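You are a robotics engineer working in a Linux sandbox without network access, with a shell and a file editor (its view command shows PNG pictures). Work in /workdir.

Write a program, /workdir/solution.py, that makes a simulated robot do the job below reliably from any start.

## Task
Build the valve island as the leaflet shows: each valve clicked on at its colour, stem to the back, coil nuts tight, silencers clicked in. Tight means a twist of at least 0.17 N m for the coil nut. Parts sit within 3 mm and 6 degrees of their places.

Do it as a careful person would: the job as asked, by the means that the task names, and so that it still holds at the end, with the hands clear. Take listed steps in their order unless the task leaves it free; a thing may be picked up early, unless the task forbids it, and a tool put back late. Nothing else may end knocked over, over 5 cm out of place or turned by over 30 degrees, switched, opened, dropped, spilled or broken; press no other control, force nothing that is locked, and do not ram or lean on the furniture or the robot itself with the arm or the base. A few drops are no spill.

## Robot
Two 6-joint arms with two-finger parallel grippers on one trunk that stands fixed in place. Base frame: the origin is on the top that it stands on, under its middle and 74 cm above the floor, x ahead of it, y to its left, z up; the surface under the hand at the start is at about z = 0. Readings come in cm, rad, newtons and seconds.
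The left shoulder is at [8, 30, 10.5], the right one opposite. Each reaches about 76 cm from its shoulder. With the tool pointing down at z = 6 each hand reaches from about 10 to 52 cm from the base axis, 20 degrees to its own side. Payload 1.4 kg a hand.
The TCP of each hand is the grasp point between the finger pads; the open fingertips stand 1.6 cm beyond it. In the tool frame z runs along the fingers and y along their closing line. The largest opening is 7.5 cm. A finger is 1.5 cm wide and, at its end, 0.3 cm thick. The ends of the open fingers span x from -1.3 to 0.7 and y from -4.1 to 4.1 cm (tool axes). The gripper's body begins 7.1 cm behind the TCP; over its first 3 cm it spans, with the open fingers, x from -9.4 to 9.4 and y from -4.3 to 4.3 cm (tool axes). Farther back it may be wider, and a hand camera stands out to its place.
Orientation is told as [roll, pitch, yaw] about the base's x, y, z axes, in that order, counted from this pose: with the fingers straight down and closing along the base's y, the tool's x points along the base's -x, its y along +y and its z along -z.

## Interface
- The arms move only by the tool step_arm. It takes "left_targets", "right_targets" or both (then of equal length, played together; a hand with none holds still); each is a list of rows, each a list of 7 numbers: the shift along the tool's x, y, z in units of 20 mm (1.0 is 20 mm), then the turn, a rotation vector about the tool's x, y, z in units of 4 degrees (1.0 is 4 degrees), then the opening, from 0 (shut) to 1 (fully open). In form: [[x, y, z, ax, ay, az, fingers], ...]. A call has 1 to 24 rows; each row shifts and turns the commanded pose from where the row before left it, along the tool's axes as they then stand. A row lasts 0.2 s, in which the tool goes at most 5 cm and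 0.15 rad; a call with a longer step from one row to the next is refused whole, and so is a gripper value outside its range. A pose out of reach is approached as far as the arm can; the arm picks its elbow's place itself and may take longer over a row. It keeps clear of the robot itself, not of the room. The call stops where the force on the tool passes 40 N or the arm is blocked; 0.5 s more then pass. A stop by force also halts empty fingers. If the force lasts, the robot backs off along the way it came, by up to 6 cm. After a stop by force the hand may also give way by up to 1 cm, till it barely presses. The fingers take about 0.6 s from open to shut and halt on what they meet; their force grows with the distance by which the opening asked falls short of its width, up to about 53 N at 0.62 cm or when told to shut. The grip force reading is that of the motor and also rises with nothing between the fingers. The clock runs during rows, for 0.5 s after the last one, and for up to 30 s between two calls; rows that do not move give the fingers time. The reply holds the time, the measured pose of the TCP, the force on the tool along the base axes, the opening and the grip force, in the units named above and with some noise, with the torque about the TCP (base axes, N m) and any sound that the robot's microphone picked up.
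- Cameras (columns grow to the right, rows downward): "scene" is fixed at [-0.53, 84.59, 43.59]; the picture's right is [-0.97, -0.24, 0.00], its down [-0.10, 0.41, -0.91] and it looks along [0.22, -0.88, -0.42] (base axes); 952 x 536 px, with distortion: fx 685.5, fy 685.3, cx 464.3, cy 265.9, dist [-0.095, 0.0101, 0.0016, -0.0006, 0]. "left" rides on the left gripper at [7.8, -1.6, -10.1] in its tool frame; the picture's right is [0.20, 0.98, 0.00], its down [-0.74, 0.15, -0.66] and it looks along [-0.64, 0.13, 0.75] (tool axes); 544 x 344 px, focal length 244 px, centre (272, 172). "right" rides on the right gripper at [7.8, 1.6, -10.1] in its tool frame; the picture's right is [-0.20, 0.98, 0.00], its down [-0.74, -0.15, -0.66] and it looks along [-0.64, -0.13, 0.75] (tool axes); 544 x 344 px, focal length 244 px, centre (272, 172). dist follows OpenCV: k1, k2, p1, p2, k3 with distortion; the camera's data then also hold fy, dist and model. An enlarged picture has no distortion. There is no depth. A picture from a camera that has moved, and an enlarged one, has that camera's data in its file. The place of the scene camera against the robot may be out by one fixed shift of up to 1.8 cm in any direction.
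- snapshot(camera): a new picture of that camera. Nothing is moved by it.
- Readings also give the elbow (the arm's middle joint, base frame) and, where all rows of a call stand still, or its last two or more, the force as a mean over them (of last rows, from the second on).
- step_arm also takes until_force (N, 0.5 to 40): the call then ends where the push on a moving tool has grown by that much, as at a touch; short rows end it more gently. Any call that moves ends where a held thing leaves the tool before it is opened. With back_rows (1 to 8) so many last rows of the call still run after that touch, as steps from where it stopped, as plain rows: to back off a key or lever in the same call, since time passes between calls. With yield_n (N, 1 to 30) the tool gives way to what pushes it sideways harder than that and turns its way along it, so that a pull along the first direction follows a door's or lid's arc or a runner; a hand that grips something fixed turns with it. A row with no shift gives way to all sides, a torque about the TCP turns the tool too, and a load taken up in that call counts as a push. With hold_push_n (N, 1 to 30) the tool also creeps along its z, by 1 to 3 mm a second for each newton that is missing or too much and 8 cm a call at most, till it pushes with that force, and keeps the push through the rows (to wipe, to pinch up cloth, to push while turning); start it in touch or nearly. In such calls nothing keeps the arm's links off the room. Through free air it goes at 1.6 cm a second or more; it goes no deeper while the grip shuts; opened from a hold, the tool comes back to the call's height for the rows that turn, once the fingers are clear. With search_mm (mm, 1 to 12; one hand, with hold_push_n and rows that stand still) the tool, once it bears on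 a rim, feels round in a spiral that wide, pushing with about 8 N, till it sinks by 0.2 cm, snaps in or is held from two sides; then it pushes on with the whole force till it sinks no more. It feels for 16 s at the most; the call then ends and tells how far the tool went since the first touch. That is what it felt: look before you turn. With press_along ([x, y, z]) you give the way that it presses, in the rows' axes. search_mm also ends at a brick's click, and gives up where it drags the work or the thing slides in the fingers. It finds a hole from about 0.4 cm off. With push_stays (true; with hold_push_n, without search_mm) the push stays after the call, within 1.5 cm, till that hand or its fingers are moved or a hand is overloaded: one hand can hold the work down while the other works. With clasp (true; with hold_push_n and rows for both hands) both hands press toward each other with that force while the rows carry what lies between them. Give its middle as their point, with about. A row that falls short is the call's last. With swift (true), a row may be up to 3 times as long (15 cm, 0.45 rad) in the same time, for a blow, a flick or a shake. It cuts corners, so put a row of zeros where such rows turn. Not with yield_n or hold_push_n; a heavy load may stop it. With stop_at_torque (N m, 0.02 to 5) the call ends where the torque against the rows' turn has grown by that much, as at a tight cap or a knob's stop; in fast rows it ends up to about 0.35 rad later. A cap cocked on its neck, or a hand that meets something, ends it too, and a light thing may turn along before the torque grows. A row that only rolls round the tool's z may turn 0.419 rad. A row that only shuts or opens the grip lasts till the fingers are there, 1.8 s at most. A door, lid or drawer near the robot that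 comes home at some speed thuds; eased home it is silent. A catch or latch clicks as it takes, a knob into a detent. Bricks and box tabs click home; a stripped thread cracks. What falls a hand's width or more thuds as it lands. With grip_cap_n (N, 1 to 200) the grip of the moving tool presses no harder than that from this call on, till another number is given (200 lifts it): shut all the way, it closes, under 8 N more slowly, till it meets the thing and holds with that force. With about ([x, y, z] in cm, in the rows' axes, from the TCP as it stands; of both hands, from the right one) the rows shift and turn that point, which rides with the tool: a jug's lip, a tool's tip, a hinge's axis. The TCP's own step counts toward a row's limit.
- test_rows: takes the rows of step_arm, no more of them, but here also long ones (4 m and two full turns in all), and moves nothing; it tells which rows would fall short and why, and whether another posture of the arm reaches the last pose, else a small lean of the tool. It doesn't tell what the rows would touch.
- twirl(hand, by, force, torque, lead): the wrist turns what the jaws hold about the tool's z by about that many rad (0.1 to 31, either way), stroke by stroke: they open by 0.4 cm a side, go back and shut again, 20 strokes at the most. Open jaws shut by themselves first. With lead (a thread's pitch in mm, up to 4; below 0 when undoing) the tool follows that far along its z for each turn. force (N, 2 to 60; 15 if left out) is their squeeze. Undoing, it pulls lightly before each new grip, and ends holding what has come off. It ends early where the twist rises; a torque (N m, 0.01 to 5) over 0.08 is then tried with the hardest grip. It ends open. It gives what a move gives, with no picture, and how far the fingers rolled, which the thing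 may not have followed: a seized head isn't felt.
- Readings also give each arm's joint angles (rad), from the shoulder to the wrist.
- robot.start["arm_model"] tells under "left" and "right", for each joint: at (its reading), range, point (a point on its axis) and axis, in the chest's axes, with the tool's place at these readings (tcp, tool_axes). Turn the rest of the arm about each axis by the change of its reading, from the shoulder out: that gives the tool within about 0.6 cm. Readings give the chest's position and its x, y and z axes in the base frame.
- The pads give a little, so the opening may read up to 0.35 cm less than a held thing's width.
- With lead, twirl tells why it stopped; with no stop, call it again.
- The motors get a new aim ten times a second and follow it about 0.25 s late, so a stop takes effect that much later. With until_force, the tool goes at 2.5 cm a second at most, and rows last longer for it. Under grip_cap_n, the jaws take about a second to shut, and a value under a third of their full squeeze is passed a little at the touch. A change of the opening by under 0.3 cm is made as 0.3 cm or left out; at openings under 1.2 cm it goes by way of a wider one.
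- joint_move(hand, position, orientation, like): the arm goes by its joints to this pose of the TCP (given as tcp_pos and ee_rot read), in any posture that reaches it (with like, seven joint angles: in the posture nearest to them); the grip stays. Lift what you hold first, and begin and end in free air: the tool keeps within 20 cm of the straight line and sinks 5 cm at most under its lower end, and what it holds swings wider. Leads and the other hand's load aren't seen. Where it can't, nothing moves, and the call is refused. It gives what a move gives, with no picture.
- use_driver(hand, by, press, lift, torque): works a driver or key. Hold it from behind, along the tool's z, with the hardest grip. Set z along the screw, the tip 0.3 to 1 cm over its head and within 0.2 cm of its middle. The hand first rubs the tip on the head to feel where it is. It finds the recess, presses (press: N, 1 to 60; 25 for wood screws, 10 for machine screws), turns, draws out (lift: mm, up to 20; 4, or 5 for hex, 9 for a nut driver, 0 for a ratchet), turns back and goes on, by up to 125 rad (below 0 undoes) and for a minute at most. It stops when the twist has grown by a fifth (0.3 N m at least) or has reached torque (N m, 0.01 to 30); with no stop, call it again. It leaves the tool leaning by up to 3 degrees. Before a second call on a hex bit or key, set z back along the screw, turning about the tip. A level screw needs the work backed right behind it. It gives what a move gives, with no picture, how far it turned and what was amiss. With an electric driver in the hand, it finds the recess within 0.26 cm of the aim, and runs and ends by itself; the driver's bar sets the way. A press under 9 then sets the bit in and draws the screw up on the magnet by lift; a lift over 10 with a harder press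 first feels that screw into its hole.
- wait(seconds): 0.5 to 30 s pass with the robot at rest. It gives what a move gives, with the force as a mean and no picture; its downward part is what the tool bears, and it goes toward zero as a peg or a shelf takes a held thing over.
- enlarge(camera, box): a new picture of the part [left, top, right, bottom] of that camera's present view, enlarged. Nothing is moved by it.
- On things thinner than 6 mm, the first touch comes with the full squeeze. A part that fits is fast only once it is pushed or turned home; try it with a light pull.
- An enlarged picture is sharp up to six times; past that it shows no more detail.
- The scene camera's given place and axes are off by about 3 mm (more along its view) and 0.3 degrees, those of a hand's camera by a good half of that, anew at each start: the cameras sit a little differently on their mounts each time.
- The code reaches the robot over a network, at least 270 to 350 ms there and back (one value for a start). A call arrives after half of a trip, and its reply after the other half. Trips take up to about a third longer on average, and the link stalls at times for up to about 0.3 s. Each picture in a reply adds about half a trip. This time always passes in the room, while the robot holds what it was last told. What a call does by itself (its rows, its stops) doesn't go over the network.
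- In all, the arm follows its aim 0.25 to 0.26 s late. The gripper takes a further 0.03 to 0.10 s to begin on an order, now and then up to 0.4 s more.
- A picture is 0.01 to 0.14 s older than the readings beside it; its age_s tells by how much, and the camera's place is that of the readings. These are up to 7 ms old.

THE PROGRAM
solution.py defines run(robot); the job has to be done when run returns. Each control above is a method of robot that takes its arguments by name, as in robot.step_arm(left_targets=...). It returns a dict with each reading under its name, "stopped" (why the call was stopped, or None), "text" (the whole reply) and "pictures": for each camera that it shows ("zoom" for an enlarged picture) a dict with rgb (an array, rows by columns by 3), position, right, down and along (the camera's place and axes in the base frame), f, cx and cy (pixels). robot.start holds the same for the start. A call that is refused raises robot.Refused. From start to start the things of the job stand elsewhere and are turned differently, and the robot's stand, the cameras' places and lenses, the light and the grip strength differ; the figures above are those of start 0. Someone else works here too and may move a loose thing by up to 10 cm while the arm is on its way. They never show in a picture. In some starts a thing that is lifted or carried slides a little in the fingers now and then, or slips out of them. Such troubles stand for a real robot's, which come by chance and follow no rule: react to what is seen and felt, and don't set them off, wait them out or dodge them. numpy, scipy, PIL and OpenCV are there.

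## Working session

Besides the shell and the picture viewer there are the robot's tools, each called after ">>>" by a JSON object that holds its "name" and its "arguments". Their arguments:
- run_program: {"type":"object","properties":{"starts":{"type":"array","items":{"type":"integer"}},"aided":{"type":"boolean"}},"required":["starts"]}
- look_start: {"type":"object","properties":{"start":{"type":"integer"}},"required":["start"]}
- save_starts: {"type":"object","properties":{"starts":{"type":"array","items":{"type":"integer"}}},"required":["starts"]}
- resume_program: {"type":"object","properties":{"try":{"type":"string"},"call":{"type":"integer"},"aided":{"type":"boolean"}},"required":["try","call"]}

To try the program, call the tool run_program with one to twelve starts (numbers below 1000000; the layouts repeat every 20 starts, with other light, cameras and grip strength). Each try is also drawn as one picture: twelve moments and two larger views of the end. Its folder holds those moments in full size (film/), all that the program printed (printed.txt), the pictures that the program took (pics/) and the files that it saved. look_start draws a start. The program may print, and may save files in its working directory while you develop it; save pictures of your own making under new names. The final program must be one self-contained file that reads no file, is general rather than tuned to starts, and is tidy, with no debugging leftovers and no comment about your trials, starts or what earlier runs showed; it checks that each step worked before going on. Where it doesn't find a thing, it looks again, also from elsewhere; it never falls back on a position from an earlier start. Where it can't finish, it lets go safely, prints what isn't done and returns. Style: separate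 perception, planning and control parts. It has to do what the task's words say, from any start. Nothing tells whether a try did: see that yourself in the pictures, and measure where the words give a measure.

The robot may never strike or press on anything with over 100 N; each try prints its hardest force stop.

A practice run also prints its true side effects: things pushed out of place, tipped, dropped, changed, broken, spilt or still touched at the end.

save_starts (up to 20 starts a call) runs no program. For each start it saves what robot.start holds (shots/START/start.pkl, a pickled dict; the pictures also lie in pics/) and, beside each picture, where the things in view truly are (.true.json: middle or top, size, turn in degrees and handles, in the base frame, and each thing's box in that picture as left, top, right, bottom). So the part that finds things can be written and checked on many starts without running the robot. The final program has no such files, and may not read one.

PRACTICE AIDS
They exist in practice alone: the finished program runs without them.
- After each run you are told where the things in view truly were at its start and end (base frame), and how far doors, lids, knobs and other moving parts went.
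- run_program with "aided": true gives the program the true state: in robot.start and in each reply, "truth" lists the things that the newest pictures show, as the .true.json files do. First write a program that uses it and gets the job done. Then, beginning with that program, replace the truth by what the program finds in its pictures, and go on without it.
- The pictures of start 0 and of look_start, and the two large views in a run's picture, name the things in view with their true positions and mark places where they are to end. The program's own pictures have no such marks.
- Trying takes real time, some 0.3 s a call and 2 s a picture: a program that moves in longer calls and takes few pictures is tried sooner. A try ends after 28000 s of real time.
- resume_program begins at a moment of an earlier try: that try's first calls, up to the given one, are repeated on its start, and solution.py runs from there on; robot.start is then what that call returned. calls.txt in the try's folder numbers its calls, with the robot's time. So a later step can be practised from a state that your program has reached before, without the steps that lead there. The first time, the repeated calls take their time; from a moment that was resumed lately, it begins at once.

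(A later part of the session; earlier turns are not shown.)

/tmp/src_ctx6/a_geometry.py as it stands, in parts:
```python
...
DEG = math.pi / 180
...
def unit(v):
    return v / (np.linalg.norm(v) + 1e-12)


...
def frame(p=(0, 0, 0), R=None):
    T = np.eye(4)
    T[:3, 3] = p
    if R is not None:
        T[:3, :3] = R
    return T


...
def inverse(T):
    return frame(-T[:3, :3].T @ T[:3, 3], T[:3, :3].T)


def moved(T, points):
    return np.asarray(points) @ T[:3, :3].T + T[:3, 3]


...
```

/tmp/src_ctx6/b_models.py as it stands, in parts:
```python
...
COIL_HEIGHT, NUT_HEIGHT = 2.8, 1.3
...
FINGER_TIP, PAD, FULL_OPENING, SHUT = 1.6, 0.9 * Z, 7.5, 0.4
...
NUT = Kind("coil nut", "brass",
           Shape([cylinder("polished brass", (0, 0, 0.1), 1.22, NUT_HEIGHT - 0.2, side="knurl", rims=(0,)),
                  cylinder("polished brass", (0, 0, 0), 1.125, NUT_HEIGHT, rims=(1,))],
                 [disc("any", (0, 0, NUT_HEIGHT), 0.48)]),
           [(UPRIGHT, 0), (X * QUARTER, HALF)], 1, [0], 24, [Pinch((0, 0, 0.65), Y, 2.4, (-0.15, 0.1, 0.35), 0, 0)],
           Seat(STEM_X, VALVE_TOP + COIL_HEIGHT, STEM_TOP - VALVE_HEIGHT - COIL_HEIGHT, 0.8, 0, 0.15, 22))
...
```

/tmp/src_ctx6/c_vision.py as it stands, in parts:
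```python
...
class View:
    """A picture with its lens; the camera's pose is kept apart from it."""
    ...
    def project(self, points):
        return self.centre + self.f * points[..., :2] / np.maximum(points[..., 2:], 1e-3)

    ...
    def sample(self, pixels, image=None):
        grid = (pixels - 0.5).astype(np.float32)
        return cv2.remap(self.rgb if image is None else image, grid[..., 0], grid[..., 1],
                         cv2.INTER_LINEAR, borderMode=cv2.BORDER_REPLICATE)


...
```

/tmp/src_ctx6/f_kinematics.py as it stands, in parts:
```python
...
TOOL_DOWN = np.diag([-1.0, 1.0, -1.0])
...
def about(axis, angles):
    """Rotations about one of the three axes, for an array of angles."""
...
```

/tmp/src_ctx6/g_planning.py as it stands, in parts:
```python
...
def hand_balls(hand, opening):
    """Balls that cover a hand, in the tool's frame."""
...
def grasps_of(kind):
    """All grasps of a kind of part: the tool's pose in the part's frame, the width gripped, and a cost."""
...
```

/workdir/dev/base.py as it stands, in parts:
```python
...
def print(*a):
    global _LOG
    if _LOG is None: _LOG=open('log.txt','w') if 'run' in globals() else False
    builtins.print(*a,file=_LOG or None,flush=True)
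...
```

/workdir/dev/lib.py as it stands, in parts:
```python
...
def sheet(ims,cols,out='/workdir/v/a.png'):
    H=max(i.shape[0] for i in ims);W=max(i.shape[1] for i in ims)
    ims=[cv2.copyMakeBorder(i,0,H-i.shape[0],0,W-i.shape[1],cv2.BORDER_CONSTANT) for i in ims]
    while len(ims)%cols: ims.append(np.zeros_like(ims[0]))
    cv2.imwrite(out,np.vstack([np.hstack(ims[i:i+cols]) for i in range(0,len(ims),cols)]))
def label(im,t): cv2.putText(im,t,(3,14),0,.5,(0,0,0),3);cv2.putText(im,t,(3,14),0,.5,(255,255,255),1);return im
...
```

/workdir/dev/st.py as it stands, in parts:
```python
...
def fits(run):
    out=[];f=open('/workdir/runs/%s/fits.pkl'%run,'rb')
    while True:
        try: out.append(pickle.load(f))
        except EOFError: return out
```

>>> {"name": "run_program", "arguments": {"starts": [157,158,159,160,161,162,163,164,165,166,167,168]}}

```text
start 157: the program ran to its end; ended at 2173 s after 920 calls; force stops 0; side effects: none; picture: runs/060_start157/film.png
truly, at the start (base frame, cm): black gasket middle [43.2, 13.8, 1.6], turned -90.0 degrees; solenoid coil middle [30.2, -19.6, 1.4], turned 27.0 degrees; black gasket middle [43.2, 7.8, 1.6], turned -90.0 degrees; solenoid coil middle [29.6, -25.4, 1.4], turned 66.0 degrees; black gasket middle [43.2, 1.8, 1.6], turned -90.0 degrees; solenoid coil middle [23.6, -19.1, 1.4], turned 31.0 degrees; red valve middle [32.2, 0.9, 1.6], turned 121.0 degrees; coil nut middle [18.3, 10.4, 0.7], turned 52.0 degrees; yellow valve middle [33.3, 20.7, 1.6], turned 28.0 degrees; coil nut middle [14.2, 22.1, 0.7], turned 54.0 degrees; coil nut middle [23.5, 26.3, 0.7], turned -124.0 degrees; silencer middle [38.8, -6.4, 0.9], turned -111.0 degrees; silencer middle [42.2, -13.4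, 0.9], turned -115.0 degrees; valve ball middle [38.7, 41.0, 2.1], turned -90.0 degrees; new element middle [20.7, -34.0, 1.7], turned -90.0 degrees; valve ball middle [38.7, 45.4, 2.1], turned -90.0 degrees
truly, at the end (base frame, cm): black gasket middle [24.2, 8.6, 2.8], turned -90.0 degrees; solenoid coil middle [25.2, -3.0, 7.4], turned -90.0 degrees; black gasket middle [24.2, -3.0, 2.8], turned -91.0 degrees; solenoid coil middle [25.2, 8.5, 7.4], turned -91.0 degrees; black gasket middle [24.2, 2.8, 2.8], turned -90.0 degrees; solenoid coil middle [25.2, 2.8, 7.4], turned -91.0 degrees; red valve middle [24.2, 8.6, 6.4], turned -91.0 degrees; coil nut middle [25.2, 2.8, 9.5], turned -177.0 degrees; yellow valve middle [24.2, 2.8, 6.4], turned -91.0 degrees; coil nut middle [25.2, -3.0, 9.4], turned 95.0 degrees; blue valve middle [24.2, -3.0, 6.4], turned -91.0 degrees; coil nut middle [25.3, 8.6, 9.5], turned 124.0 degrees; silencer middle [24.2, -8.0, 3.7], turned -52.0 degrees; silencer middle [24.2, 13.6, 3.7], turned 72.0 degrees; baffle nut middle [20.7, -47.0, 9.4], turned -90.0 degrees; filter bowl middle [20.7, -47.0, 8.2], turned -90.0 degrees
The valve island is built.

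start 158: the program ran to its end; ended at 2146 s after 907 calls; force stops 0; side effects: none; picture: runs/060_start158/film.png
truly, at the start (base frame, cm): black gasket middle [43.2, 18.8, 1.6], turned -90.0 degrees; solenoid coil middle [22.6, -14.9, 1.4], turned -174.0 degrees; black gasket middle [43.2, 12.8, 1.6], turned -90.0 degrees; solenoid coil middle [21.7, -9.0, 1.4], turned 164.0 degrees; black gasket middle [43.2, 6.8, 1.6], turned -90.0 degrees; solenoid coil middle [29.1, -9.8, 1.4], turned -65.0 degrees; red valve middle [32.0, 3.6, 1.6], turned 58.0 degrees; coil nut middle [14.6, 26.8, 0.7], turned -61.0 degrees; yellow valve middle [32.9, 23.0, 1.6], turned 1.0 degrees; coil nut middle [39.2, 32.3, 0.7], turned -136.0 degrees; blue valve middle [33.8, 13.1, 1.6], turned -173.0 degrees; coil nut middle [25.9, 34.0, 0.7], turned 172.0 degrees; silencer middle [43.2, 0.8, 2.9], turned -90.0 degrees; silencer middle [29.6, -16.7, 0.9], turned -66.0 degrees; new element middle [20.7, -29.0, 1.7], turned -90.0 degrees; filter bowl middle [20.7, -42.0, 8.2], turned -90.0 degrees
truly, at the end (base frame, cm): black gasket middle [24.2, 7.8, 2.8], turned -90.0 degrees; solenoid coil middle [25.2, 2.0, 7.4], turned -91.0 degrees; black gasket middle [24.2, 13.6, 2.8], turned -90.0 degrees; solenoid coil middle [25.2, 13.6, 7.4], turned -91.0 degrees; black gasket middle [24.2, 2.0, 2.8], turned -90.0 degrees; solenoid coil middle [25.2, 7.8, 7.4], turned -91.0 degrees; red valve middle [24.2, 13.6, 6.4], turned -91.0 degrees; coil nut middle [25.2, 2.0, 9.4], turned -78.0 degrees; yellow valve middle [24.2, 7.8, 6.4], turned -91.0 degrees; coil nut middle [25.2, 7.8, 9.4], turned 91.0 degrees; blue valve middle [24.2, 2.0, 6.4], turned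 -91.0 degrees; coil nut middle [25.2, 13.6, 9.5], turned -161.0 degrees; silencer middle [24.2, 18.6, 3.7], turned 95.0 degrees; silencer middle [24.2, -3.0, 3.7], turned -49.0 degrees; baffle nut middle [20.7, -42.0, 9.4], turned -90.0 degrees; filter bowl middle [20.7, -42.0, 8.2], turned -90.0 degrees
The valve island is built.

start 159: the program ran to its end; ended at 2434 s after 1022 calls; force stops 0; side effects: none; picture: runs/060_start159/film.png
truly, at the start (base frame, cm): black gasket middle [48.2, 8.8, 1.6], turned -90.0 degrees; solenoid coil middle [15.0, -16.9, 1.4], turned 118.0 degrees; black gasket middle [48.2, 2.8, 1.6], turned -90.0 degrees; solenoid coil middle [35.8, -22.7, 1.4], turned -105.0 degrees; black gasket middle [48.2, -3.2, 1.6], turned -90.0 degrees; solenoid coil middle [35.8, -14.8, 1.4], turned 89.0 degrees; red valve middle [37.6, -3.2, 1.6], turned -77.0 degrees; coil nut middle [9.4, 9.8, 0.7], turned 141.0 degrees; yellow valve middle [31.3, 18.5, 1.6], turned -120.0 degrees; coil nut middle [44.7, 25.6, 0.7], turned 164.0 degrees; blue valve middle [39.6, 5.1, 3.4], turned -72.0 degrees; coil nut middle [38.5, 19.1, 0.7], turned 86.0 degrees; silencer middle [43.5, -11.2, 0.9], turned -133.0 degrees; silencer middle [48.2, -14.2, 2.9], turned -90.0 degrees; valve ball middle [43.7, 36.0, 2.1], turned -90.0 degrees; valve ball middle [43.7, 40.4, 2.1], turned -90.0 degrees
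truly, at the end (base frame, cm): black gasket middle [29.2, -2.2, 2.8], turned -90.0 degrees; solenoid coil middle [30.2, 3.6, 7.4], turned -91.0 degrees; black gasket middle [29.2, 3.6, 2.8], turned -91.0 degrees; solenoid coil middle [30.2, -8.0, 7.4], turned -91.0 degrees; black gasket middle [29.2, -8.0, 2.8], turned -90.0 degrees; solenoid coil middle [30.2, -2.2, 7.4], turned -91.0 degrees; red valve middle [29.2, 3.6, 6.4], turned -91.0 degrees; coil nut middle [30.2, -8.0, 9.4], turned 153.0 degrees; yellow valve middle [29.2, -2.2, 6.4], turned -91.0 degrees; coil nut middle [30.2, 3.6, 9.4], turned -179.0 degrees; blue valve middle [29.2, -8.0, 6.4], turned -91.0 degrees; coil nut middle [30.1, -2.2, 9.5], turned 164.0 degrees; silencer middle [29.2, 8.6, 3.7], turned 171.0 degrees; silencer middle [29.2, -13.0, 3.7], turned 99.0 degrees; baffle nut middle [25.7, -52.0, 9.4], turned -90.0 degrees; filter bowl middle [25.7, -52.0, 8.2], turned -90.0 degrees
The valve island is built.

start 160: the program ran to its end; ended at 1985 s after 842 calls; force stops 0; side effects: none; picture: runs/060_start160/film.png
truly, at the start (base frame, cm): black gasket middle [43.2, 23.8, 1.6], turned -90.0 degrees; solenoid coil middle [15.9, -12.4, 1.4], turned -139.0 degrees; black gasket middle [43.2, 17.8, 1.6], turned -90.0 degrees; solenoid coil middle [15.8, -4.1, 1.4], turned 40.0 degrees; black gasket middle [43.2, 11.8, 1.6], turned -90.0 degrees; solenoid coil middle [29.4, -5.6, 1.4], turned -143.0 degrees; red valve middle [33.6, 9.7, 1.6], turned -39.0 degrees; coil nut middle [17.9, 30.4, 0.7], turned 109.0 degrees; yellow valve middle [32.9, 33.0, 3.4], turned -93.0 degrees; coil nut middle [13.6, 20.4, 0.7], turned -145.0 degrees; blue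 valve middle [32.9, 25.1, 1.6], turned 129.0 degrees; coil nut middle [31.5, 40.2, 0.7], turned -71.0 degrees; silencer middle [43.2, 5.8, 2.9], turned -90.0 degrees; silencer middle [43.2, 0.8, 2.9], turned -90.0 degrees; filter bowl middle [20.7, -37.0, 8.2], turned -90.0 degrees; bowl guard middle [20.7, -37.0, 7.7], turned -90.0 degrees
truly, at the end (base frame, cm): black gasket middle [24.2, 7.0, 2.8], turned -90.0 degrees; solenoid coil middle [25.2, 18.5, 7.4], turned -91.0 degrees; black gasket middle [24.2, 12.8, 2.8], turned -90.0 degrees; solenoid coil middle [25.2, 12.9, 7.4], turned -92.0 degrees; solenoid coil middle [25.2, 7.0, 7.4], turned -91.0 degrees; red valve middle [24.2, 18.6, 6.4], turned -91.0 degrees; coil nut middle [25.2, 7.0, 9.4], turned 64.0 degrees; yellow valve middle [24.2, 12.9, 6.4], turned -91.0 degrees; coil nut middle [25.2, 12.9, 9.5], turned -150.0 degrees; blue valve middle [24.2, 7.0, 6.4], turned -91.0 degrees; coil nut middle [25.2, 18.6, 9.4], turned 152.0 degrees; silencer middle [24.2, 23.6, 3.7], turned -144.0 degrees; silencer middle [24.2, 2.0, 3.7], turned 97.0 degrees; filter bowl middle [20.7, -37.0, 8.2], turned -90.0 degrees; bowl guard middle [20.7, -37.0, 7.7], turned -90.0 degrees; swirl ring middle [20.7, -37.0, 4.8], turned -90.0 degrees
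The valve island is built.

start 161: the program ran to its end; ended at 2243 s after 962 calls; force stops 0; side effects: none; picture: runs/060_start161/film.png
truly, at the start (base frame, cm): black gasket middle [43.3, 28.5, 1.6], turned -88.0 degrees; solenoid coil middle [10.0, 13.9, 1.4], turned -28.0 degrees; black gasket middle [43.2, 22.8, 1.6], turned -90.0 degrees; solenoid coil middle [20.7, 3.6, 1.4], turned -113.0 degrees; black gasket middle [43.2, 16.8, 1.6], turned -90.0 degrees; solenoid coil middle [23.4, -1.2, 1.4], turned -88.0 degrees; red valve middle [33.2, 10.2, 3.4], turned -89.0 degrees; coil nut middle [12.7, 37.1, 0.7], turned -101.0 degrees; yellow valve middle [31.0, 34.4, 1.6], turned -100.0 degrees; coil nut middle [19.2, 45.3, 0.7], turned 67.0 degrees; blue valve middle [33.7, 19.5, 1.6], turned 50.0 degrees; coil nut middle [31.8, 42.7, 0.7], turned 66.0 degrees; silencer middle [43.2, 10.8, 2.9], turned -90.0 degrees; silencer middle [39.3, 5.3, 0.9], turned -106.0 degrees; filter bowl middle [20.7, -32.0, 8.2], turned -90.0 degrees; bowl guard middle [20.7, -32.0, 7.7], turned -90.0 degrees
truly, at the end (base frame, cm): black gasket middle [24.2, 17.8, 2.8], turned -90.0 degrees; solenoid coil middle [25.2, 12.0, 7.4], turned -91.0 degrees; black gasket middle [24.2, 12.0, 2.8], turned -90.0 degrees; solenoid coil middle [25.2, 23.6, 7.4], turned -92.0 degrees; black gasket middle [24.2, 23.6, 2.8], turned -90.0 degrees; solenoid coil middle [25.2, 17.8, 7.4], turned -91.0 degrees; red valve middle [24.2, 23.6, 6.4], turned -91.0 degrees; coil nut middle [25.2, 23.6, 9.5], turned -146.0 degrees; yellow valve middle [24.2, 17.8, 6.4], turned -91.0 degrees; coil nut middle [25.2, 17.8, 9.5], turned -41.0 degrees; blue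 valve middle [24.2, 12.0, 6.4], turned -91.0 degrees; coil nut middle [25.2, 12.0, 9.5], turned -43.0 degrees; silencer middle [24.2, 7.0, 3.7], turned 12.0 degrees; silencer middle [24.2, 28.6, 3.7], turned 60.0 degrees; scrap tray middle [21.7, -48.5, 1.5], turned -90.0 degrees; valve ball middle [38.7, 56.0, 2.1], turned -90.0 degrees
The valve island is built.

start 162: the program ran to its end; ended at 2157 s after 913 calls; force stops 0; side effects: none; picture: runs/060_start162/film.png
truly, at the start (base frame, cm): black gasket middle [48.2, 23.8, 1.6], turned -90.0 degrees; solenoid coil middle [25.2, -6.9, 1.4], turned -29.0 degrees; black gasket middle [48.2, 17.8, 1.6], turned -90.0 degrees; solenoid coil middle [35.1, -9.3, 1.4], turned 121.0 degrees; black gasket middle [48.2, 11.8, 1.6], turned -90.0 degrees; solenoid coil middle [36.9, -2.4, 1.4], turned -87.0 degrees; red valve middle [37.6, 11.9, 3.4], turned -87.0 degrees; coil nut middle [32.7, 36.0, 0.7], turned -151.0 degrees; yellow valve middle [39.2, 26.3, 3.4], turned -90.0 degrees; coil nut middle [19.6, 20.4, 0.7], turned 33.0 degrees; blue valve middle [41.6, 19.6, 1.6], turned 62.0 degrees; coil nut middle [28.5, 31.4, 0.7], turned -95.0 degrees; silencer middle [37.6, 3.4, 0.9], turned -90.0 degrees; silencer middle [43.8, 1.6, 0.9], turned -120.0 degrees; air filter leaflet middle [52.6, -39.0, 13.3], turned -90.0 degrees; new element middle [25.7, -24.0, 1.7], turned -90.0 degrees
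truly, at the end (base frame, cm): solenoid coil middle [30.2, 12.8, 7.4], turned -91.0 degrees; solenoid coil middle [30.2, 7.0, 7.4], turned -91.0 degrees; black gasket middle [29.2, 18.6, 2.8], turned -90.0 degrees; solenoid coil middle [30.2, 18.6, 7.4], turned -91.0 degrees; red valve middle [29.2, 18.6, 6.4], turned -91.0 degrees; coil nut middle [30.2, 7.0, 9.4], turned 91.0 degrees; yellow valve middle [29.2, 12.8, 6.4], turned -91.0 degrees; coil nut middle [30.2, 18.6, 9.4], turned -41.0 degrees; blue valve middle [29.2, 7.0, 6.4], turned -91.0 degrees; coil nut middle [30.2, 12.8, 9.4], turned 149.0 degrees; silencer middle [29.2, 23.6, 3.7], turned 102.0 degrees; silencer middle [29.2, 2.0, 3.7], turned -55.0 degrees; scrap tray middle [26.7, -53.5, 1.5], turned -90.0 degrees; valve head body middle [29.9, 60.0, 3.3], turned -90.0 degrees; valve ball middle [43.7, 51.0, 2.1], turned -90.0 degrees; valve ball middle [43.7, 55.4, 2.1], turned -90.0 degrees
The valve island is built.

start 163: the program ran to its end; ended at 2171 s after 901 calls; force stops 0; side effects: none; picture: runs/060_start163/film.png
truly, at the start (base frame, cm): black gasket middle [43.2, 13.8, 1.6], turned -90.0 degrees; solenoid coil middle [10.4, -14.3, 1.4], turned -166.0 degrees; black gasket middle [43.2, 7.8, 1.6], turned -90.0 degrees; solenoid coil middle [40.0, -21.1, 1.4], turned 147.0 degrees; black gasket middle [43.2, 1.8, 1.6], turned -90.0 degrees; solenoid coil middle [35.5, -11.8, 1.4], turned 154.0 degrees; red valve middle [33.2, 0.8, 1.6], turned -166.0 degrees; coil nut middle [17.8, 24.1, 0.7], turned -58.0 degrees; yellow valve middle [33.7, 16.6, 1.6], turned -175.0 degrees; coil nut middle [23.8, 23.6, 0.7], turned 18.0 degrees; blue valve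 middle [31.8, 9.1, 3.4], turned -91.0 degrees; coil nut middle [37.9, 24.1, 0.7], turned -161.0 degrees; silencer middle [43.2, -4.2, 2.9], turned -90.0 degrees; silencer middle [44.2, -15.5, 0.9], turned -2.0 degrees; valve ball middle [38.7, 41.0, 2.1], turned -90.0 degrees; valve ball middle [38.7, 45.4, 2.1], turned -90.0 degrees
truly, at the end (base frame, cm): black gasket middle [24.2, 8.6, 2.8], turned -90.0 degrees; solenoid coil middle [25.2, 8.6, 7.4], turned -92.0 degrees; black gasket middle [24.2, 2.8, 2.8], turned -91.0 degrees; solenoid coil middle [25.2, 2.8, 7.4], turned -91.0 degrees; black gasket middle [24.2, -3.0, 2.8], turned -90.0 degrees; solenoid coil middle [25.2, -3.1, 7.4], turned -90.0 degrees; red valve middle [24.2, 8.6, 6.4], turned -91.0 degrees; coil nut middle [25.2, -3.0, 9.5], turned -91.0 degrees; yellow valve middle [24.2, 2.8, 6.4], turned -91.0 degrees; coil nut middle [25.2, 2.8, 9.5], turned 71.0 degrees; blue valve middle [24.2, -3.0, 6.4], turned -91.0 degrees; coil nut middle [25.2, 8.6, 9.4], turned 102.0 degrees; silencer middle [24.2, -8.0, 3.7], turned 93.0 degrees; silencer middle [24.2, 13.6, 3.7], turned 31.0 degrees; filter bowl middle [20.7, -47.0, 8.2], turned -90.0 degrees; bowl guard middle [20.7, -47.0, 7.7], turned -90.0 degrees
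The valve island is built.

start 164: the program ran to its end; ended at 2079 s after 919 calls; force stops 0; side effects: none; picture: runs/060_start164/film.png
truly, at the start (base frame, cm): black gasket middle [48.2, 8.8, 1.6], turned -90.0 degrees; solenoid coil middle [20.8, -19.3, 1.4], turned -161.0 degrees; black gasket middle [48.2, 2.8, 1.6], turned -90.0 degrees; solenoid coil middle [32.8, -20.3, 1.4], turned 30.0 degrees; black gasket middle [48.2, -3.2, 1.6], turned -90.0 degrees; solenoid coil middle [42.1, -26.4, 1.4], turned 125.0 degrees; red valve middle [38.4, -4.1, 1.6], turned -153.0 degrees; yellow valve middle [40.3, 11.3, 3.4], turned -63.0 degrees; coil nut middle [28.4, 18.7, 0.7], turned -129.0 degrees; blue valve middle [38.9, 4.5, 3.4], turned -88.0 degrees; coil nut middle [43.9, 28.0, 0.7], turned 165.0 degrees; silencer middle [48.2, -9.2, 2.9], turned -90.0 degrees; silencer middle [49.1, -22.2, 0.9], turned 90.0 degrees; valve ball middle [43.7, 36.0, 2.1], turned -90.0 degrees; valve ball middle [43.7, 40.4, 2.1], turned -90.0 degrees; red gasket middle [43.7, 45.4, 1.6], turned -90.0 degrees
truly, at the end (base frame, cm): black gasket middle [29.2, -2.2, 2.8], turned -90.0 degrees; solenoid coil middle [30.2, -8.1, 7.4], turned -90.0 degrees; black gasket middle [29.2, 3.6, 2.8], turned -91.0 degrees; solenoid coil middle [30.2, -2.3, 7.4], turned -90.0 degrees; black gasket middle [29.2, -8.0, 2.8], turned -90.0 degrees; solenoid coil middle [30.3, 3.6, 7.4], turned -92.0 degrees; red valve middle [29.2, 3.6, 6.4], turned -91.0 degrees; coil nut middle [30.2, -2.2, 9.5], turned 64.0 degrees; yellow valve middle [29.2, -2.2, 6.4], turned -91.0 degrees; coil nut middle [30.3, 3.6, 9.5], turned 178.0 degrees; blue valve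 middle [29.2, -8.0, 6.4], turned -91.0 degrees; coil nut middle [30.2, -8.0, 9.4], turned -52.0 degrees; silencer middle [29.2, -13.0, 3.7], turned -29.0 degrees; silencer middle [29.2, 8.6, 3.7], turned 83.0 degrees; filter bowl middle [25.7, -52.0, 8.2], turned -90.0 degrees; bowl guard middle [25.7, -52.0, 7.7], turned -90.0 degrees
The valve island is built.

start 165: the program ran to its end; ended at 2257 s after 979 calls; force stops 0; side effects: none; picture: runs/060_start165/film.png
truly, at the start (base frame, cm): black gasket middle [43.2, 3.8, 1.6], turned -90.0 degrees; solenoid coil middle [11.1, -9.7, 1.4], turned -176.0 degrees; black gasket middle [43.2, -2.2, 1.6], turned -90.0 degrees; solenoid coil middle [31.7, -27.1, 1.4], turned 38.0 degrees; black gasket middle [43.2, -8.2, 1.6], turned -90.0 degrees; solenoid coil middle [32.7, -5.0, 1.4], turned -157.0 degrees; red valve middle [35.9, -10.7, 3.4], turned -89.0 degrees; coil nut middle [2.9, 16.5, 0.7], turned -3.0 degrees; yellow valve middle [23.9, 14.5, 1.6], turned -2.0 degrees; coil nut middle [37.6, 24.3, 0.7], turned -37.0 degrees; blue valve middle [33.4, 3.1, 1.6], turned -151.0 degrees; coil nut middle [43.0, 13.0, 0.7], turned 48.0 degrees; silencer middle [43.2, -14.2, 2.9], turned -90.0 degrees; silencer middle [46.9, -17.7, 0.9], turned 81.0 degrees; valve ball middle [38.7, 31.0, 2.1], turned -90.0 degrees; valve ball middle [38.7, 35.4, 2.1], turned -90.0 degrees
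truly, at the end (base frame, cm): black gasket middle [24.2, -1.4, 2.8], turned -91.0 degrees; solenoid coil middle [25.2, -7.2, 7.4], turned -92.0 degrees; black gasket middle [24.2, -7.2, 2.8], turned -90.0 degrees; solenoid coil middle [25.2, -1.4, 7.4], turned -91.0 degrees; solenoid coil middle [25.2, -13.0, 7.4], turned -90.0 degrees; red valve middle [24.2, -1.4, 6.4], turned -91.0 degrees; coil nut middle [25.2, -13.0, 9.5], turned 144.0 degrees; yellow valve middle [24.2, -7.2, 6.4], turned -91.0 degrees; coil nut middle [25.2, -1.4, 9.4], turned -1.0 degrees; blue valve middle [24.2, -13.0, 6.4], turned -91.0 degrees; coil nut middle [25.2, -7.2, 9.4], turned 14.0 degrees; silencer middle [24.2, 3.6, 3.7], turned -174.0 degrees; silencer middle [24.2, -18.0, 3.7], turned -84.0 degrees; filter bowl middle [20.7, -57.0, 8.2], turned -90.0 degrees; bowl guard middle [20.7, -57.0, 7.7], turned -90.0 degrees; clogged element middle [20.7, -57.0, 6.9], turned -90.0 degrees
The valve island is built.

start 166: the program ran to its end; ended at 2136 s after 929 calls; force stops 0; side effects: none; picture: runs/060_start166/film.png
truly, at the start (base frame, cm): black gasket middle [48.2, 8.8, 1.6], turned -90.0 degrees; black gasket middle [48.2, 2.8, 1.6], turned -90.0 degrees; solenoid coil middle [31.3, -20.5, 1.4], turned -105.0 degrees; black gasket middle [48.2, -3.2, 1.6], turned -90.0 degrees; solenoid coil middle [38.4, -18.9, 1.4], turned -68.0 degrees; red valve middle [39.7, -6.3, 1.6], turned -64.0 degrees; yellow valve middle [39.0, 13.9, 1.6], turned -8.0 degrees; coil nut middle [21.8, 19.5, 0.7], turned 11.0 degrees; blue valve middle [40.8, 4.1, 3.4], turned -100.0 degrees; coil nut middle [41.0, 26.6, 0.7], turned -20.0 degrees;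 silencer middle [44.1, -19.0, 0.9], turned -86.0 degrees; silencer middle [50.3, -19.1, 0.9], turned -39.0 degrees; valve ball middle [43.7, 36.0, 2.1], turned -90.0 degrees; valve ball middle [43.7, 40.4, 2.1], turned -90.0 degrees; red gasket middle [43.7, 45.4, 1.6], turned -90.0 degrees; valve head body middle [29.9, 45.0, 3.3], turned -90.0 degrees
truly, at the end (base frame, cm): black gasket middle [29.2, 3.6, 2.8], turned -91.0 degrees; solenoid coil middle [30.2, 3.6, 7.4], turned -91.0 degrees; black gasket middle [29.2, -8.0, 2.8], turned -91.0 degrees; solenoid coil middle [30.2, -8.1, 7.4], turned -90.0 degrees; black gasket middle [29.2, -2.2, 2.8], turned -90.0 degrees; solenoid coil middle [30.2, -2.3, 7.4], turned -91.0 degrees; red valve middle [29.2, 3.6, 6.4], turned -91.0 degrees; coil nut middle [30.2, -8.0, 9.4], turned -116.0 degrees; yellow valve middle [29.2, -2.2, 6.4], turned -91.0 degrees; coil nut middle [30.2, -2.2, 9.5], turned -10.0 degrees; blue valve middle [29.2, -8.0, 6.4], turned -91.0 degrees; coil nut middle [30.2, 3.6, 9.5], turned 36.0 degrees; silencer middle [29.2, 8.6, 3.7], turned 19.0 degrees; silencer middle [29.2, -13.0, 3.7], turned -48.0 degrees; baffle nut middle [25.7, -52.0, 9.4], turned -90.0 degrees; filter bowl middle [25.7, -52.0, 8.2], turned -90.0 degrees
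The valve island is built.

start 167: the program ran to its end; ended at 2272 s after 975 calls; force stops 0; side effects: none; picture: runs/060_start167/film.png
truly, at the start (base frame, cm): black gasket middle [48.3, 8.4, 1.6], turned -91.0 degrees; black gasket middle [48.2, 2.8, 1.6], turned -90.0 degrees; solenoid coil middle [27.3, -24.2, 1.4], turned -92.0 degrees; black gasket middle [48.2, -3.2, 1.6], turned -90.0 degrees; solenoid coil middle [37.8, -15.8, 1.4], turned 174.0 degrees; red valve middle [38.5, -8.4, 3.4], turned -86.0 degrees; coil nut middle [23.0, 15.9, 0.7], turned 156.0 degrees; yellow valve middle [40.2, 8.0, 1.6], turned -103.0 degrees; blue valve middle [37.9, -0.9, 1.6], turned 166.0 degrees; coil nut middle [35.3, 20.2, 0.7], turned -52.0 degrees; silencer middle [42.2, -10.8, 0.9], turned 178.0 degrees; silencer middle [36.5, -23.8, 0.9], turned -10.0 degrees; valve ball middle [43.7, 36.0, 2.1], turned -90.0 degrees; valve ball middle [43.7, 40.4, 2.1], turned -90.0 degrees; red gasket middle [43.7, 45.4, 1.6], turned -90.0 degrees; new element middle [25.7, -39.0, 1.7], turned -90.0 degrees
truly, at the end (base frame, cm): black gasket middle [29.2, 3.6, 2.8], turned -90.0 degrees; solenoid coil middle [30.2, 3.6, 7.4], turned -92.0 degrees; black gasket middle [29.2, -2.2, 2.8], turned -90.0 degrees; solenoid coil middle [30.2, -8.1, 7.4], turned -93.0 degrees; black gasket middle [29.2, -8.0, 2.8], turned -91.0 degrees; solenoid coil middle [30.2, -2.2, 7.4], turned -90.0 degrees; red valve middle [29.2, 3.6, 6.4], turned -91.0 degrees; coil nut middle [30.2, -8.0, 9.5], turned -26.0 degrees; yellow valve middle [29.2, -2.2, 6.4], turned -90.0 degrees; coil nut middle [30.2, -2.2, 9.4], turned 23.0 degrees; blue valve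 middle [29.2, -8.0, 6.4], turned -91.0 degrees; coil nut middle [30.3, 3.6, 9.5], turned -151.0 degrees; silencer middle [29.2, 8.6, 3.7], turned -92.0 degrees; silencer middle [29.2, -13.0, 3.7], turned -80.0 degrees; baffle nut middle [25.7, -52.0, 9.4], turned -90.0 degrees; filter bowl middle [25.7, -52.0, 8.2], turned -90.0 degrees
The valve island is built.

start 168: the program ran to its end; ended at 1883 s after 840 calls; force stops 0; side effects: none; picture: runs/060_start168/film.png
truly, at the start (base frame, cm): black gasket middle [48.2, 18.8, 1.6], turned -90.0 degrees; solenoid coil middle [11.5, -7.1, 1.4], turned -133.0 degrees; black gasket middle [48.2, 12.8, 1.6], turned -90.0 degrees; solenoid coil middle [32.4, -15.2, 1.4], turned -72.0 degrees; black gasket middle [48.2, 6.8, 1.6], turned -90.0 degrees; solenoid coil middle [36.1, -7.3, 1.4], turned -72.0 degrees; red valve middle [38.9, 7.3, 3.4], turned -117.0 degrees; coil nut middle [22.0, 26.0, 0.7], turned -169.0 degrees; yellow valve middle [38.1, 18.9, 1.6], turned -178.0 degrees; coil nut middle [32.4, 28.7, 0.7], turned 59.0 degrees; blue valve middle [39.2, 13.3, 3.4], turned -90.0 degrees; coil nut middle [41.4, 31.2, 0.7], turned 124.0 degrees; silencer middle [43.9, -0.1, 0.9], turned 70.0 degrees; silencer middle [42.9, -11.7, 0.9], turned 179.0 degrees; baffle nut middle [25.7, -42.0, 9.4], turned -90.0 degrees; air filter leaflet middle [52.6, -44.0, 13.3], turned -90.0 degrees
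truly, at the end (base frame, cm): black gasket middle [29.2, 7.8, 2.8], turned -90.0 degrees; solenoid coil middle [30.2, 13.5, 7.4], turned -92.0 degrees; black gasket middle [29.2, 2.0, 2.8], turned -90.0 degrees; solenoid coil middle [30.2, 7.8, 7.4], turned -91.0 degrees; black gasket middle [29.2, 13.6, 2.8], turned -90.0 degrees; solenoid coil middle [30.2, 2.0, 7.4], turned -91.0 degrees; red valve middle [29.2, 13.6, 6.4], turned -91.0 degrees; coil nut middle [30.2, 2.0, 9.4], turned -72.0 degrees; yellow valve middle [29.2, 7.8, 6.4], turned -90.0 degrees; coil nut middle [30.2, 7.8, 9.4], turned 110.0 degrees; blue valve middle [29.2, 2.0, 6.4], turned -91.0 degrees; coil nut middle [30.2, 13.6, 9.4], turned 57.0 degrees; silencer middle [29.2, 18.6, 3.7], turned 88.0 degrees; silencer middle [29.2, -3.0, 3.7], turned -43.0 degrees; bowl guard middle [25.7, -42.0, 7.7], turned -90.0 degrees; valve head body middle [29.9, 55.0, 3.3], turned -90.0 degrees
The valve island is built.
```

```bash
cd /workdir; cp solution.py /workdir/dev/final_060.py
```

```text
(no output)
```

View /workdir/runs/060_start162/film.png

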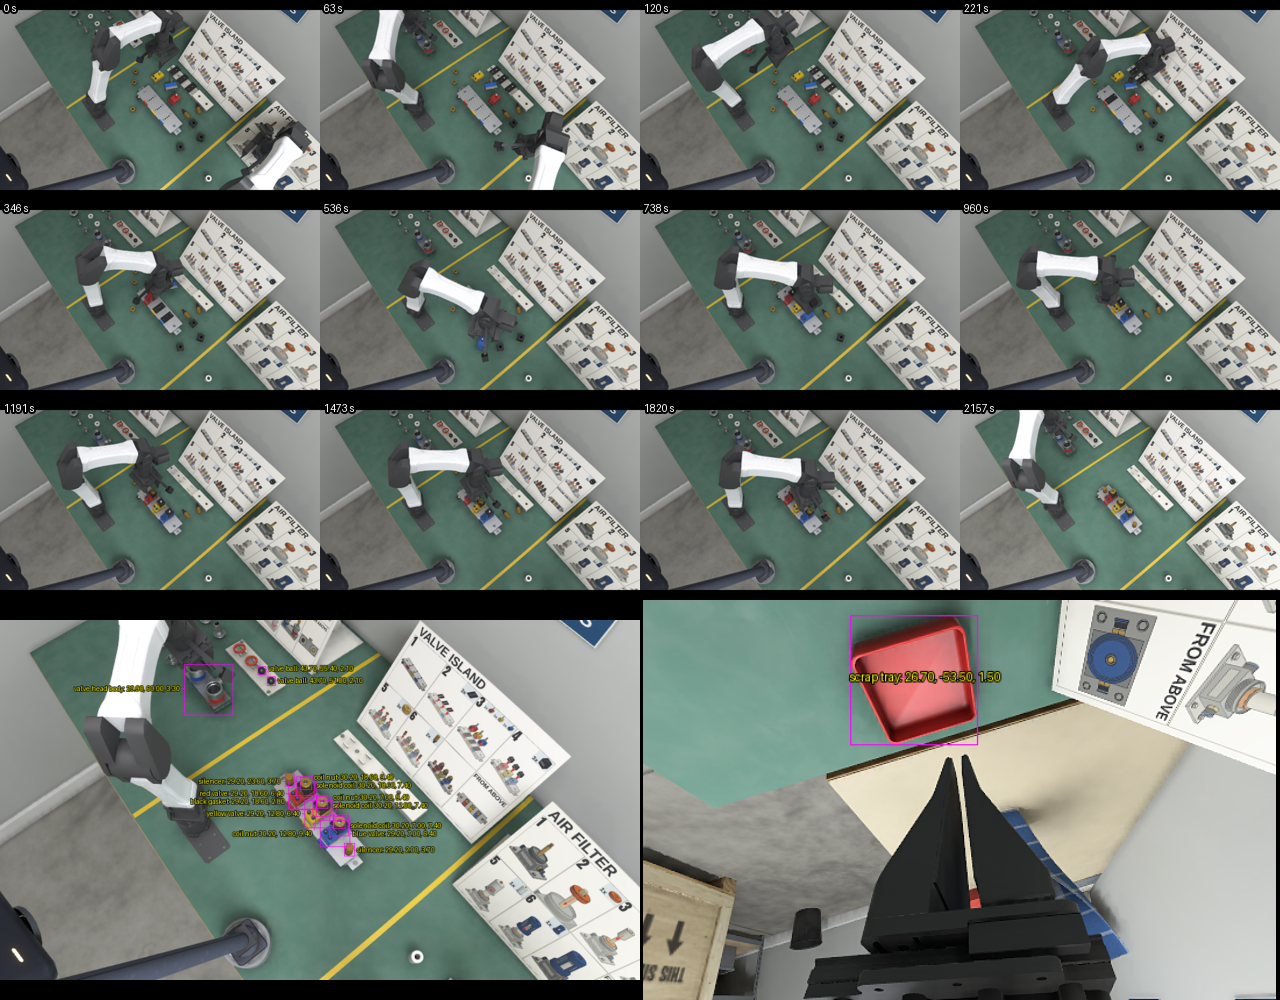

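```bash
cd /workdir; ls runs/060_start162; head -20 runs/060_start162/calls.txt | cut -c1-200; grep -c . runs/060_start162/calls.txt; grep -il "left the tool\|thud" runs/060*/calls.txt
```

```text
calls.txt
film
film.png
pics
printed.txt
solution.py
1 0.2 s snapshot
2 0.8 s snapshot
3 2.1 s joint_move
4 4.4 s step_arm
5 10.2 s step_arm
6 12.5 s step_arm
7 12.8 s snapshot
8 18.7 s step_arm
9 21.3 s step_arm
10 21.7 s snapshot
11 24.3 s step_arm
12 24.7 s snapshot
13 27.6 s step_arm
14 28.0 s snapshot
15 31.3 s step_arm
16 31.7 s snapshot
17 34.5 s step_arm
18 34.9 s snapshot
19 40.8 s step_arm
20 45.8 s step_arm
913
```

```bash
cd /workdir; ls runs/058_start151/pics | sed -n '1,5p;40,50p'; grep -h "take coil nut" runs/059_start15[12]/log.txt | cut -c1-100; cat dev/st.py; cat dev/lib.py | head -40
```

```text
1058_zoom.json
1058_zoom.png
1060_right.json
1060_right.png
1061_zoom.json
1159_zoom.png
1163_zoom.json
1163_zoom.png
1175_zoom.json
1175_zoom.png
1176_zoom.json
1176_zoom.png
1180_right.json
1180_right.png
1181_zoom.json
1181_zoom.png
[905 c430 p80] take coil nut left shift [-0.1  -0.13 -0.  ] tilt 0 open 4.4 sag -0.14 q 0.82  -> 5.8
[1259 c547 p91] take coil nut right shift [-0.3   0.03 -0.  ] tilt 0 open 4.4 sag 0.18 q 0.83  -> -5
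[1613 c669 p100] take coil nut right shift [-0.04  0.06 -0.  ] tilt 7 open 4.4 sag 0.39 q 0.87  -> 0
[867 c422 p77] take coil nut left shift [ 0.22  0.01 -0.  ] tilt 0 open 4.4 sag -0.22 q 0.85  -> 5.8
[1205 c537 p88] take coil nut left shift [ 0.41  0.13 -0.  ] tilt 0 open 4.4 sag -0.28 q 0.84  -> 0.
[1539 c654 p99] take coil nut left shift [ 0.29  0.16 -0.  ] tilt 7 open 4.4 sag 0.36 q 0.84  -> -5.
from lib import *
_l=open('/workdir/dev/logp.py').read()
DEV={}
exec(_l[_l.index('def load_state'):_l.index('def err(')].replace('Spy(robot)','robot'))
class R: start=None
def state(run,name):
    global STATE_DATA
    d=glob.glob('/workdir/runs/%s'%run)[0];STATE_DATA=open('%s/state_%s.pkl'%(d,name),'rb').read()
    w=resumed(R(),'')
    for p in w.scene.parts:
        if p.mounted: p.pose=seat_pose(w.scene,p.kind,p.seat)
    return w
def fits(run):
    out=[];f=open('/workdir/runs/%s/fits.pkl'%run,'rb')
    while True:
        try: out.append(pickle.load(f))
        except EOFError: return out
import glob,os,pickle,sys,time,json
_src=''.join(open(f).read() for f in sorted(glob.glob('/workdir/src/[a-y]_*.py')))
def show(*a): pass
def log(*a): pass
def truth_of(*a): return ''
open('/tmp/core_src.py','w').write(_src)
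exec(compile(_src,'/tmp/core_src.py','exec'))
np.set_printoptions(precision=3,suppress=True,linewidth=170)
def rpose(r,h):
    a=r[h+'_ee_rot'];return frame(r[h+'_tcp_pos'],rotation(Z*a[2])@rotation(Y*a[1])@rotation(X*a[0])@np.diag([-1.,1,-1]))
def rcam(p):
    U,_,V=np.linalg.svd(np.c_[p['right'],p['down'],p['along']]);return frame(p['position'],U@V)
def draw(view,fits,s=1,img=None,flip=True):
    im=np.clip(view.rgb*view.balance,0,255).astype(np.uint8)[:,:,::-1].copy() if img is None else img
    if s!=1 and img is None: im=cv2.resize(im,None,fx=s,fy=s,interpolation=cv2.INTER_CUBIC)
    for f in fits:
        e=f.edges
        if e is None: continue
        px=view.project(moved(inverse(e.camera)@f.pose,e.points));w=e.nearest(e.linearised(f.pose)[0],1.5)[1]
        for p,k in zip(px,w): cv2.circle(im,(int((p[0]*s-.5)*16),int((p[1]*s-.5)*16)),12,(0,255,0) if k>.4 else (255,0,255),-1,cv2.LINE_AA,4)
    return im[::-1,::-1].copy() if flip else im
def sheet(ims,cols,out='/workdir/v/a.png'):
    H=max(i.shape[0] for i in ims);W=max(i.shape[1] for i in ims)
    ims=[cv2.copyMakeBorder(i,0,H-i.shape[0],0,W-i.shape[1],cv2.BORDER_CONSTANT) for i in ims]
    while len(ims)%cols: ims.append(np.zeros_like(ims[0]))
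    cv2.imwrite(out,np.vstack([np.hstack(ims[i:i+cols]) for i in range(0,len(ims),cols)]))
def label(im,t): cv2.putText(im,t,(3,14),0,.5,(0,0,0),3);cv2.putText(im,t,(3,14),0,.5,(255,255,255),1);return im
def load_survey(path):
    d=pickle.load(open(path,'rb'))
    for s in d['shots']: s['pic']['rgb']=cv2.imdecode(s['pic']['rgb'],1)
    return d
```

```bash
cd /workdir/dev; cat > n1.py <<'EOF'
from st import *
def face(f,size=260):
    pic=dict(f['pic']);rgb=cv2.imdecode(pic['rgb'],1);pic['rgb']=rgb;v=View(pic)
    g=np.linspace(-1.5,1.5,size);xx,yy=np.meshgrid(g,g)
    eye=f['camera'][:3,3];P=f['pose'];d=unit((eye-P[:3,3])*(1,1,0));s=np.cross(Z,d)
    pts=moved(P,NUT_HEIGHT*Z)+xx[...,None]*s+yy[...,None]*d
    px=v.project(moved(inverse(f['camera']),pts.reshape(-1,3))).reshape(size,size,2)
    return v.sample(px,rgb)[:,:,::-1].copy()
ims=[]
for run,ns in (('058_start151',(172,173,174,178,180)),('059_start151',(80,81,91,92,100)),('059_start152',(77,78,88,89,99))):
    F={f['n']:f for f in fits(run) if f['name']=='coil nut'}
    ims+=[label(face(F[n]),'%s %d'%(run,n)) for n in ns]
sheet(ims,5)
EOF
python n1.py
```

```text
(no output)
```

View /workdir/v/a.png

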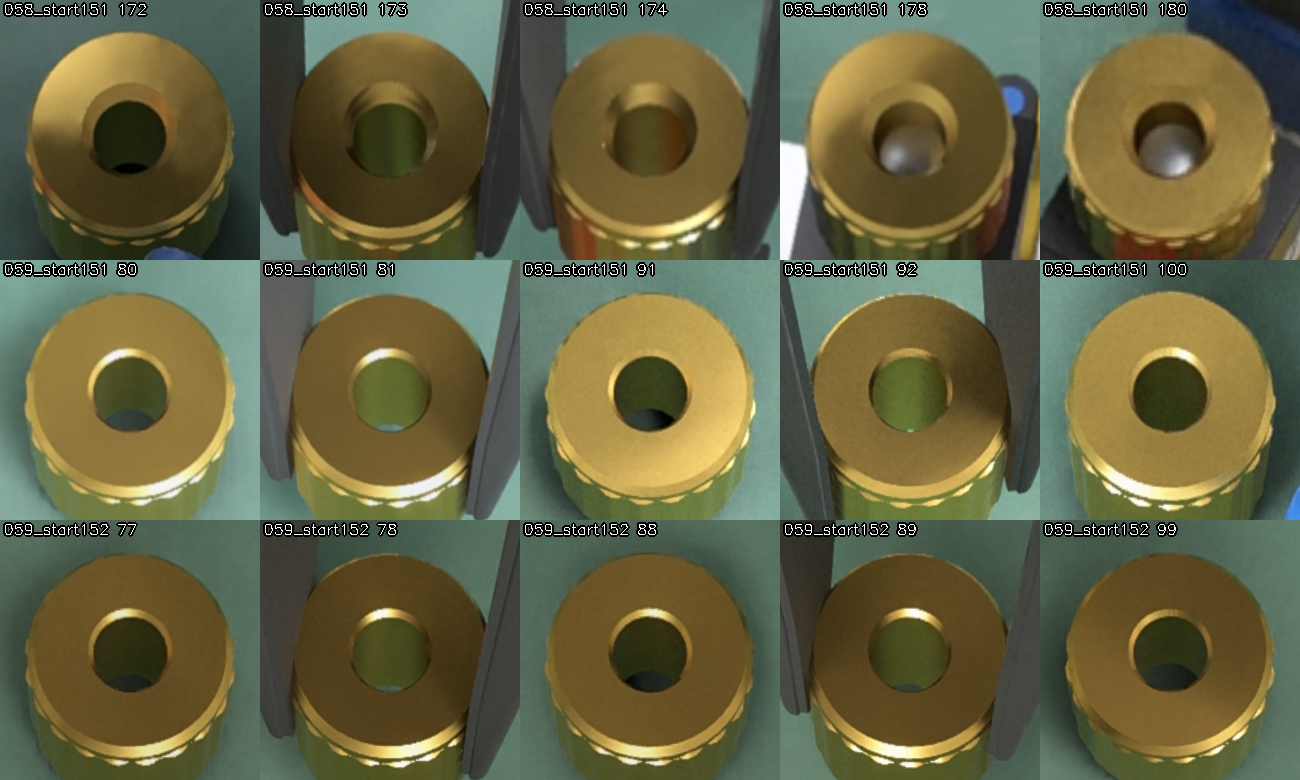

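```bash
cd /workdir/dev; grep -h "started" ../runs/05[2-9]*/log.txt | sed 's/.*started [0-9]* \[//; s/\].*//' | awk '{print $3}' | sort -n | awk '{a[NR]=$1} END{print NR, a[1],a[2],a[3],a[4],a[5],a[int(NR/2)],a[NR-2],a[NR]}'; cat > n2.py <<'EOF'
from lib import *
cover=hand_balls('left',3.0)
for name,h in (('flat',0.65),('side',1.22)):
  for depth in (-0.15,0.1,0.35):
    out=[]
    for t in (-52.5,-48,-45,-41,-37.5,-30,30,37.5,45,48,52.5):
        T=frame(Z*h,about(1,t*DEG)@TOOL_DOWN)@frame(Z*(depth-FINGER_TIP))
        z=moved(T,cover[:,:3])[:,2]-cover[:,3];far=np.linalg.norm(cover[:,:3],axis=1)>4
        out.append('%g:%.1f/%.1f'%(t,z[~far].min(),z[far].min()))
    print(name,depth,*out)
print(len(grasps_of(NUT)[0]))
EOF
python n2.py
```

```text
171 0.03 0.51 0.52 0.52 0.53 0.61 0.75 0.93
flat -0.15 -52.5:0.3/-0.5 -48:0.3/0.7 -45:0.3/1.5 -41:0.4/2.5 -37.5:0.4/3.4 -30:0.5/4.5 30:0.4/1.9 37.5:0.3/0.4 45:0.2/-1.2 48:0.0/-1.8 52.5:-0.3/-2.7
flat 0.1 -52.5:0.1/-0.6 -48:0.1/0.5 -45:0.2/1.3 -41:0.2/2.3 -37.5:0.2/3.2 -30:0.3/4.3 30:0.2/1.6 37.5:0.1/0.2 45:0.0/-1.4 48:-0.1/-2.0 52.5:-0.4/-2.9
flat 0.35 -52.5:-0.0/-0.8 -48:-0.0/0.4 -45:-0.0/1.1 -41:-0.0/2.1 -37.5:0.0/3.0 -30:0.0/4.0 30:-0.0/1.4 37.5:-0.1/-0.0 45:-0.1/-1.6 48:-0.3/-2.2 52.5:-0.6/-3.0
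side -0.15 -52.5:0.8/0.1 -48:0.9/1.3 -45:0.9/2.1 -41:0.9/3.1 -37.5:1.0/4.0 -30:1.0/5.0 30:1.0/2.4 37.5:0.9/0.9 45:0.8/-0.6 48:0.6/-1.2 52.5:0.3/-2.2
side 0.1 -52.5:0.7/-0.1 -48:0.7/1.1 -45:0.7/1.9 -41:0.8/2.9 -37.5:0.8/3.8 -30:0.8/4.8 30:0.8/2.2 37.5:0.7/0.7 45:0.6/-0.8 48:0.4/-1.4 52.5:0.2/-2.3
side 0.35 -52.5:0.5/-0.2 -48:0.5/0.9 -45:0.5/1.7 -41:0.6/2.7 -37.5:0.6/3.6 -30:0.6/4.6 30:0.6/2.0 37.5:0.5/0.5 45:0.4/-1.0 48:0.3/-1.6 52.5:0.0/-2.5
144
```

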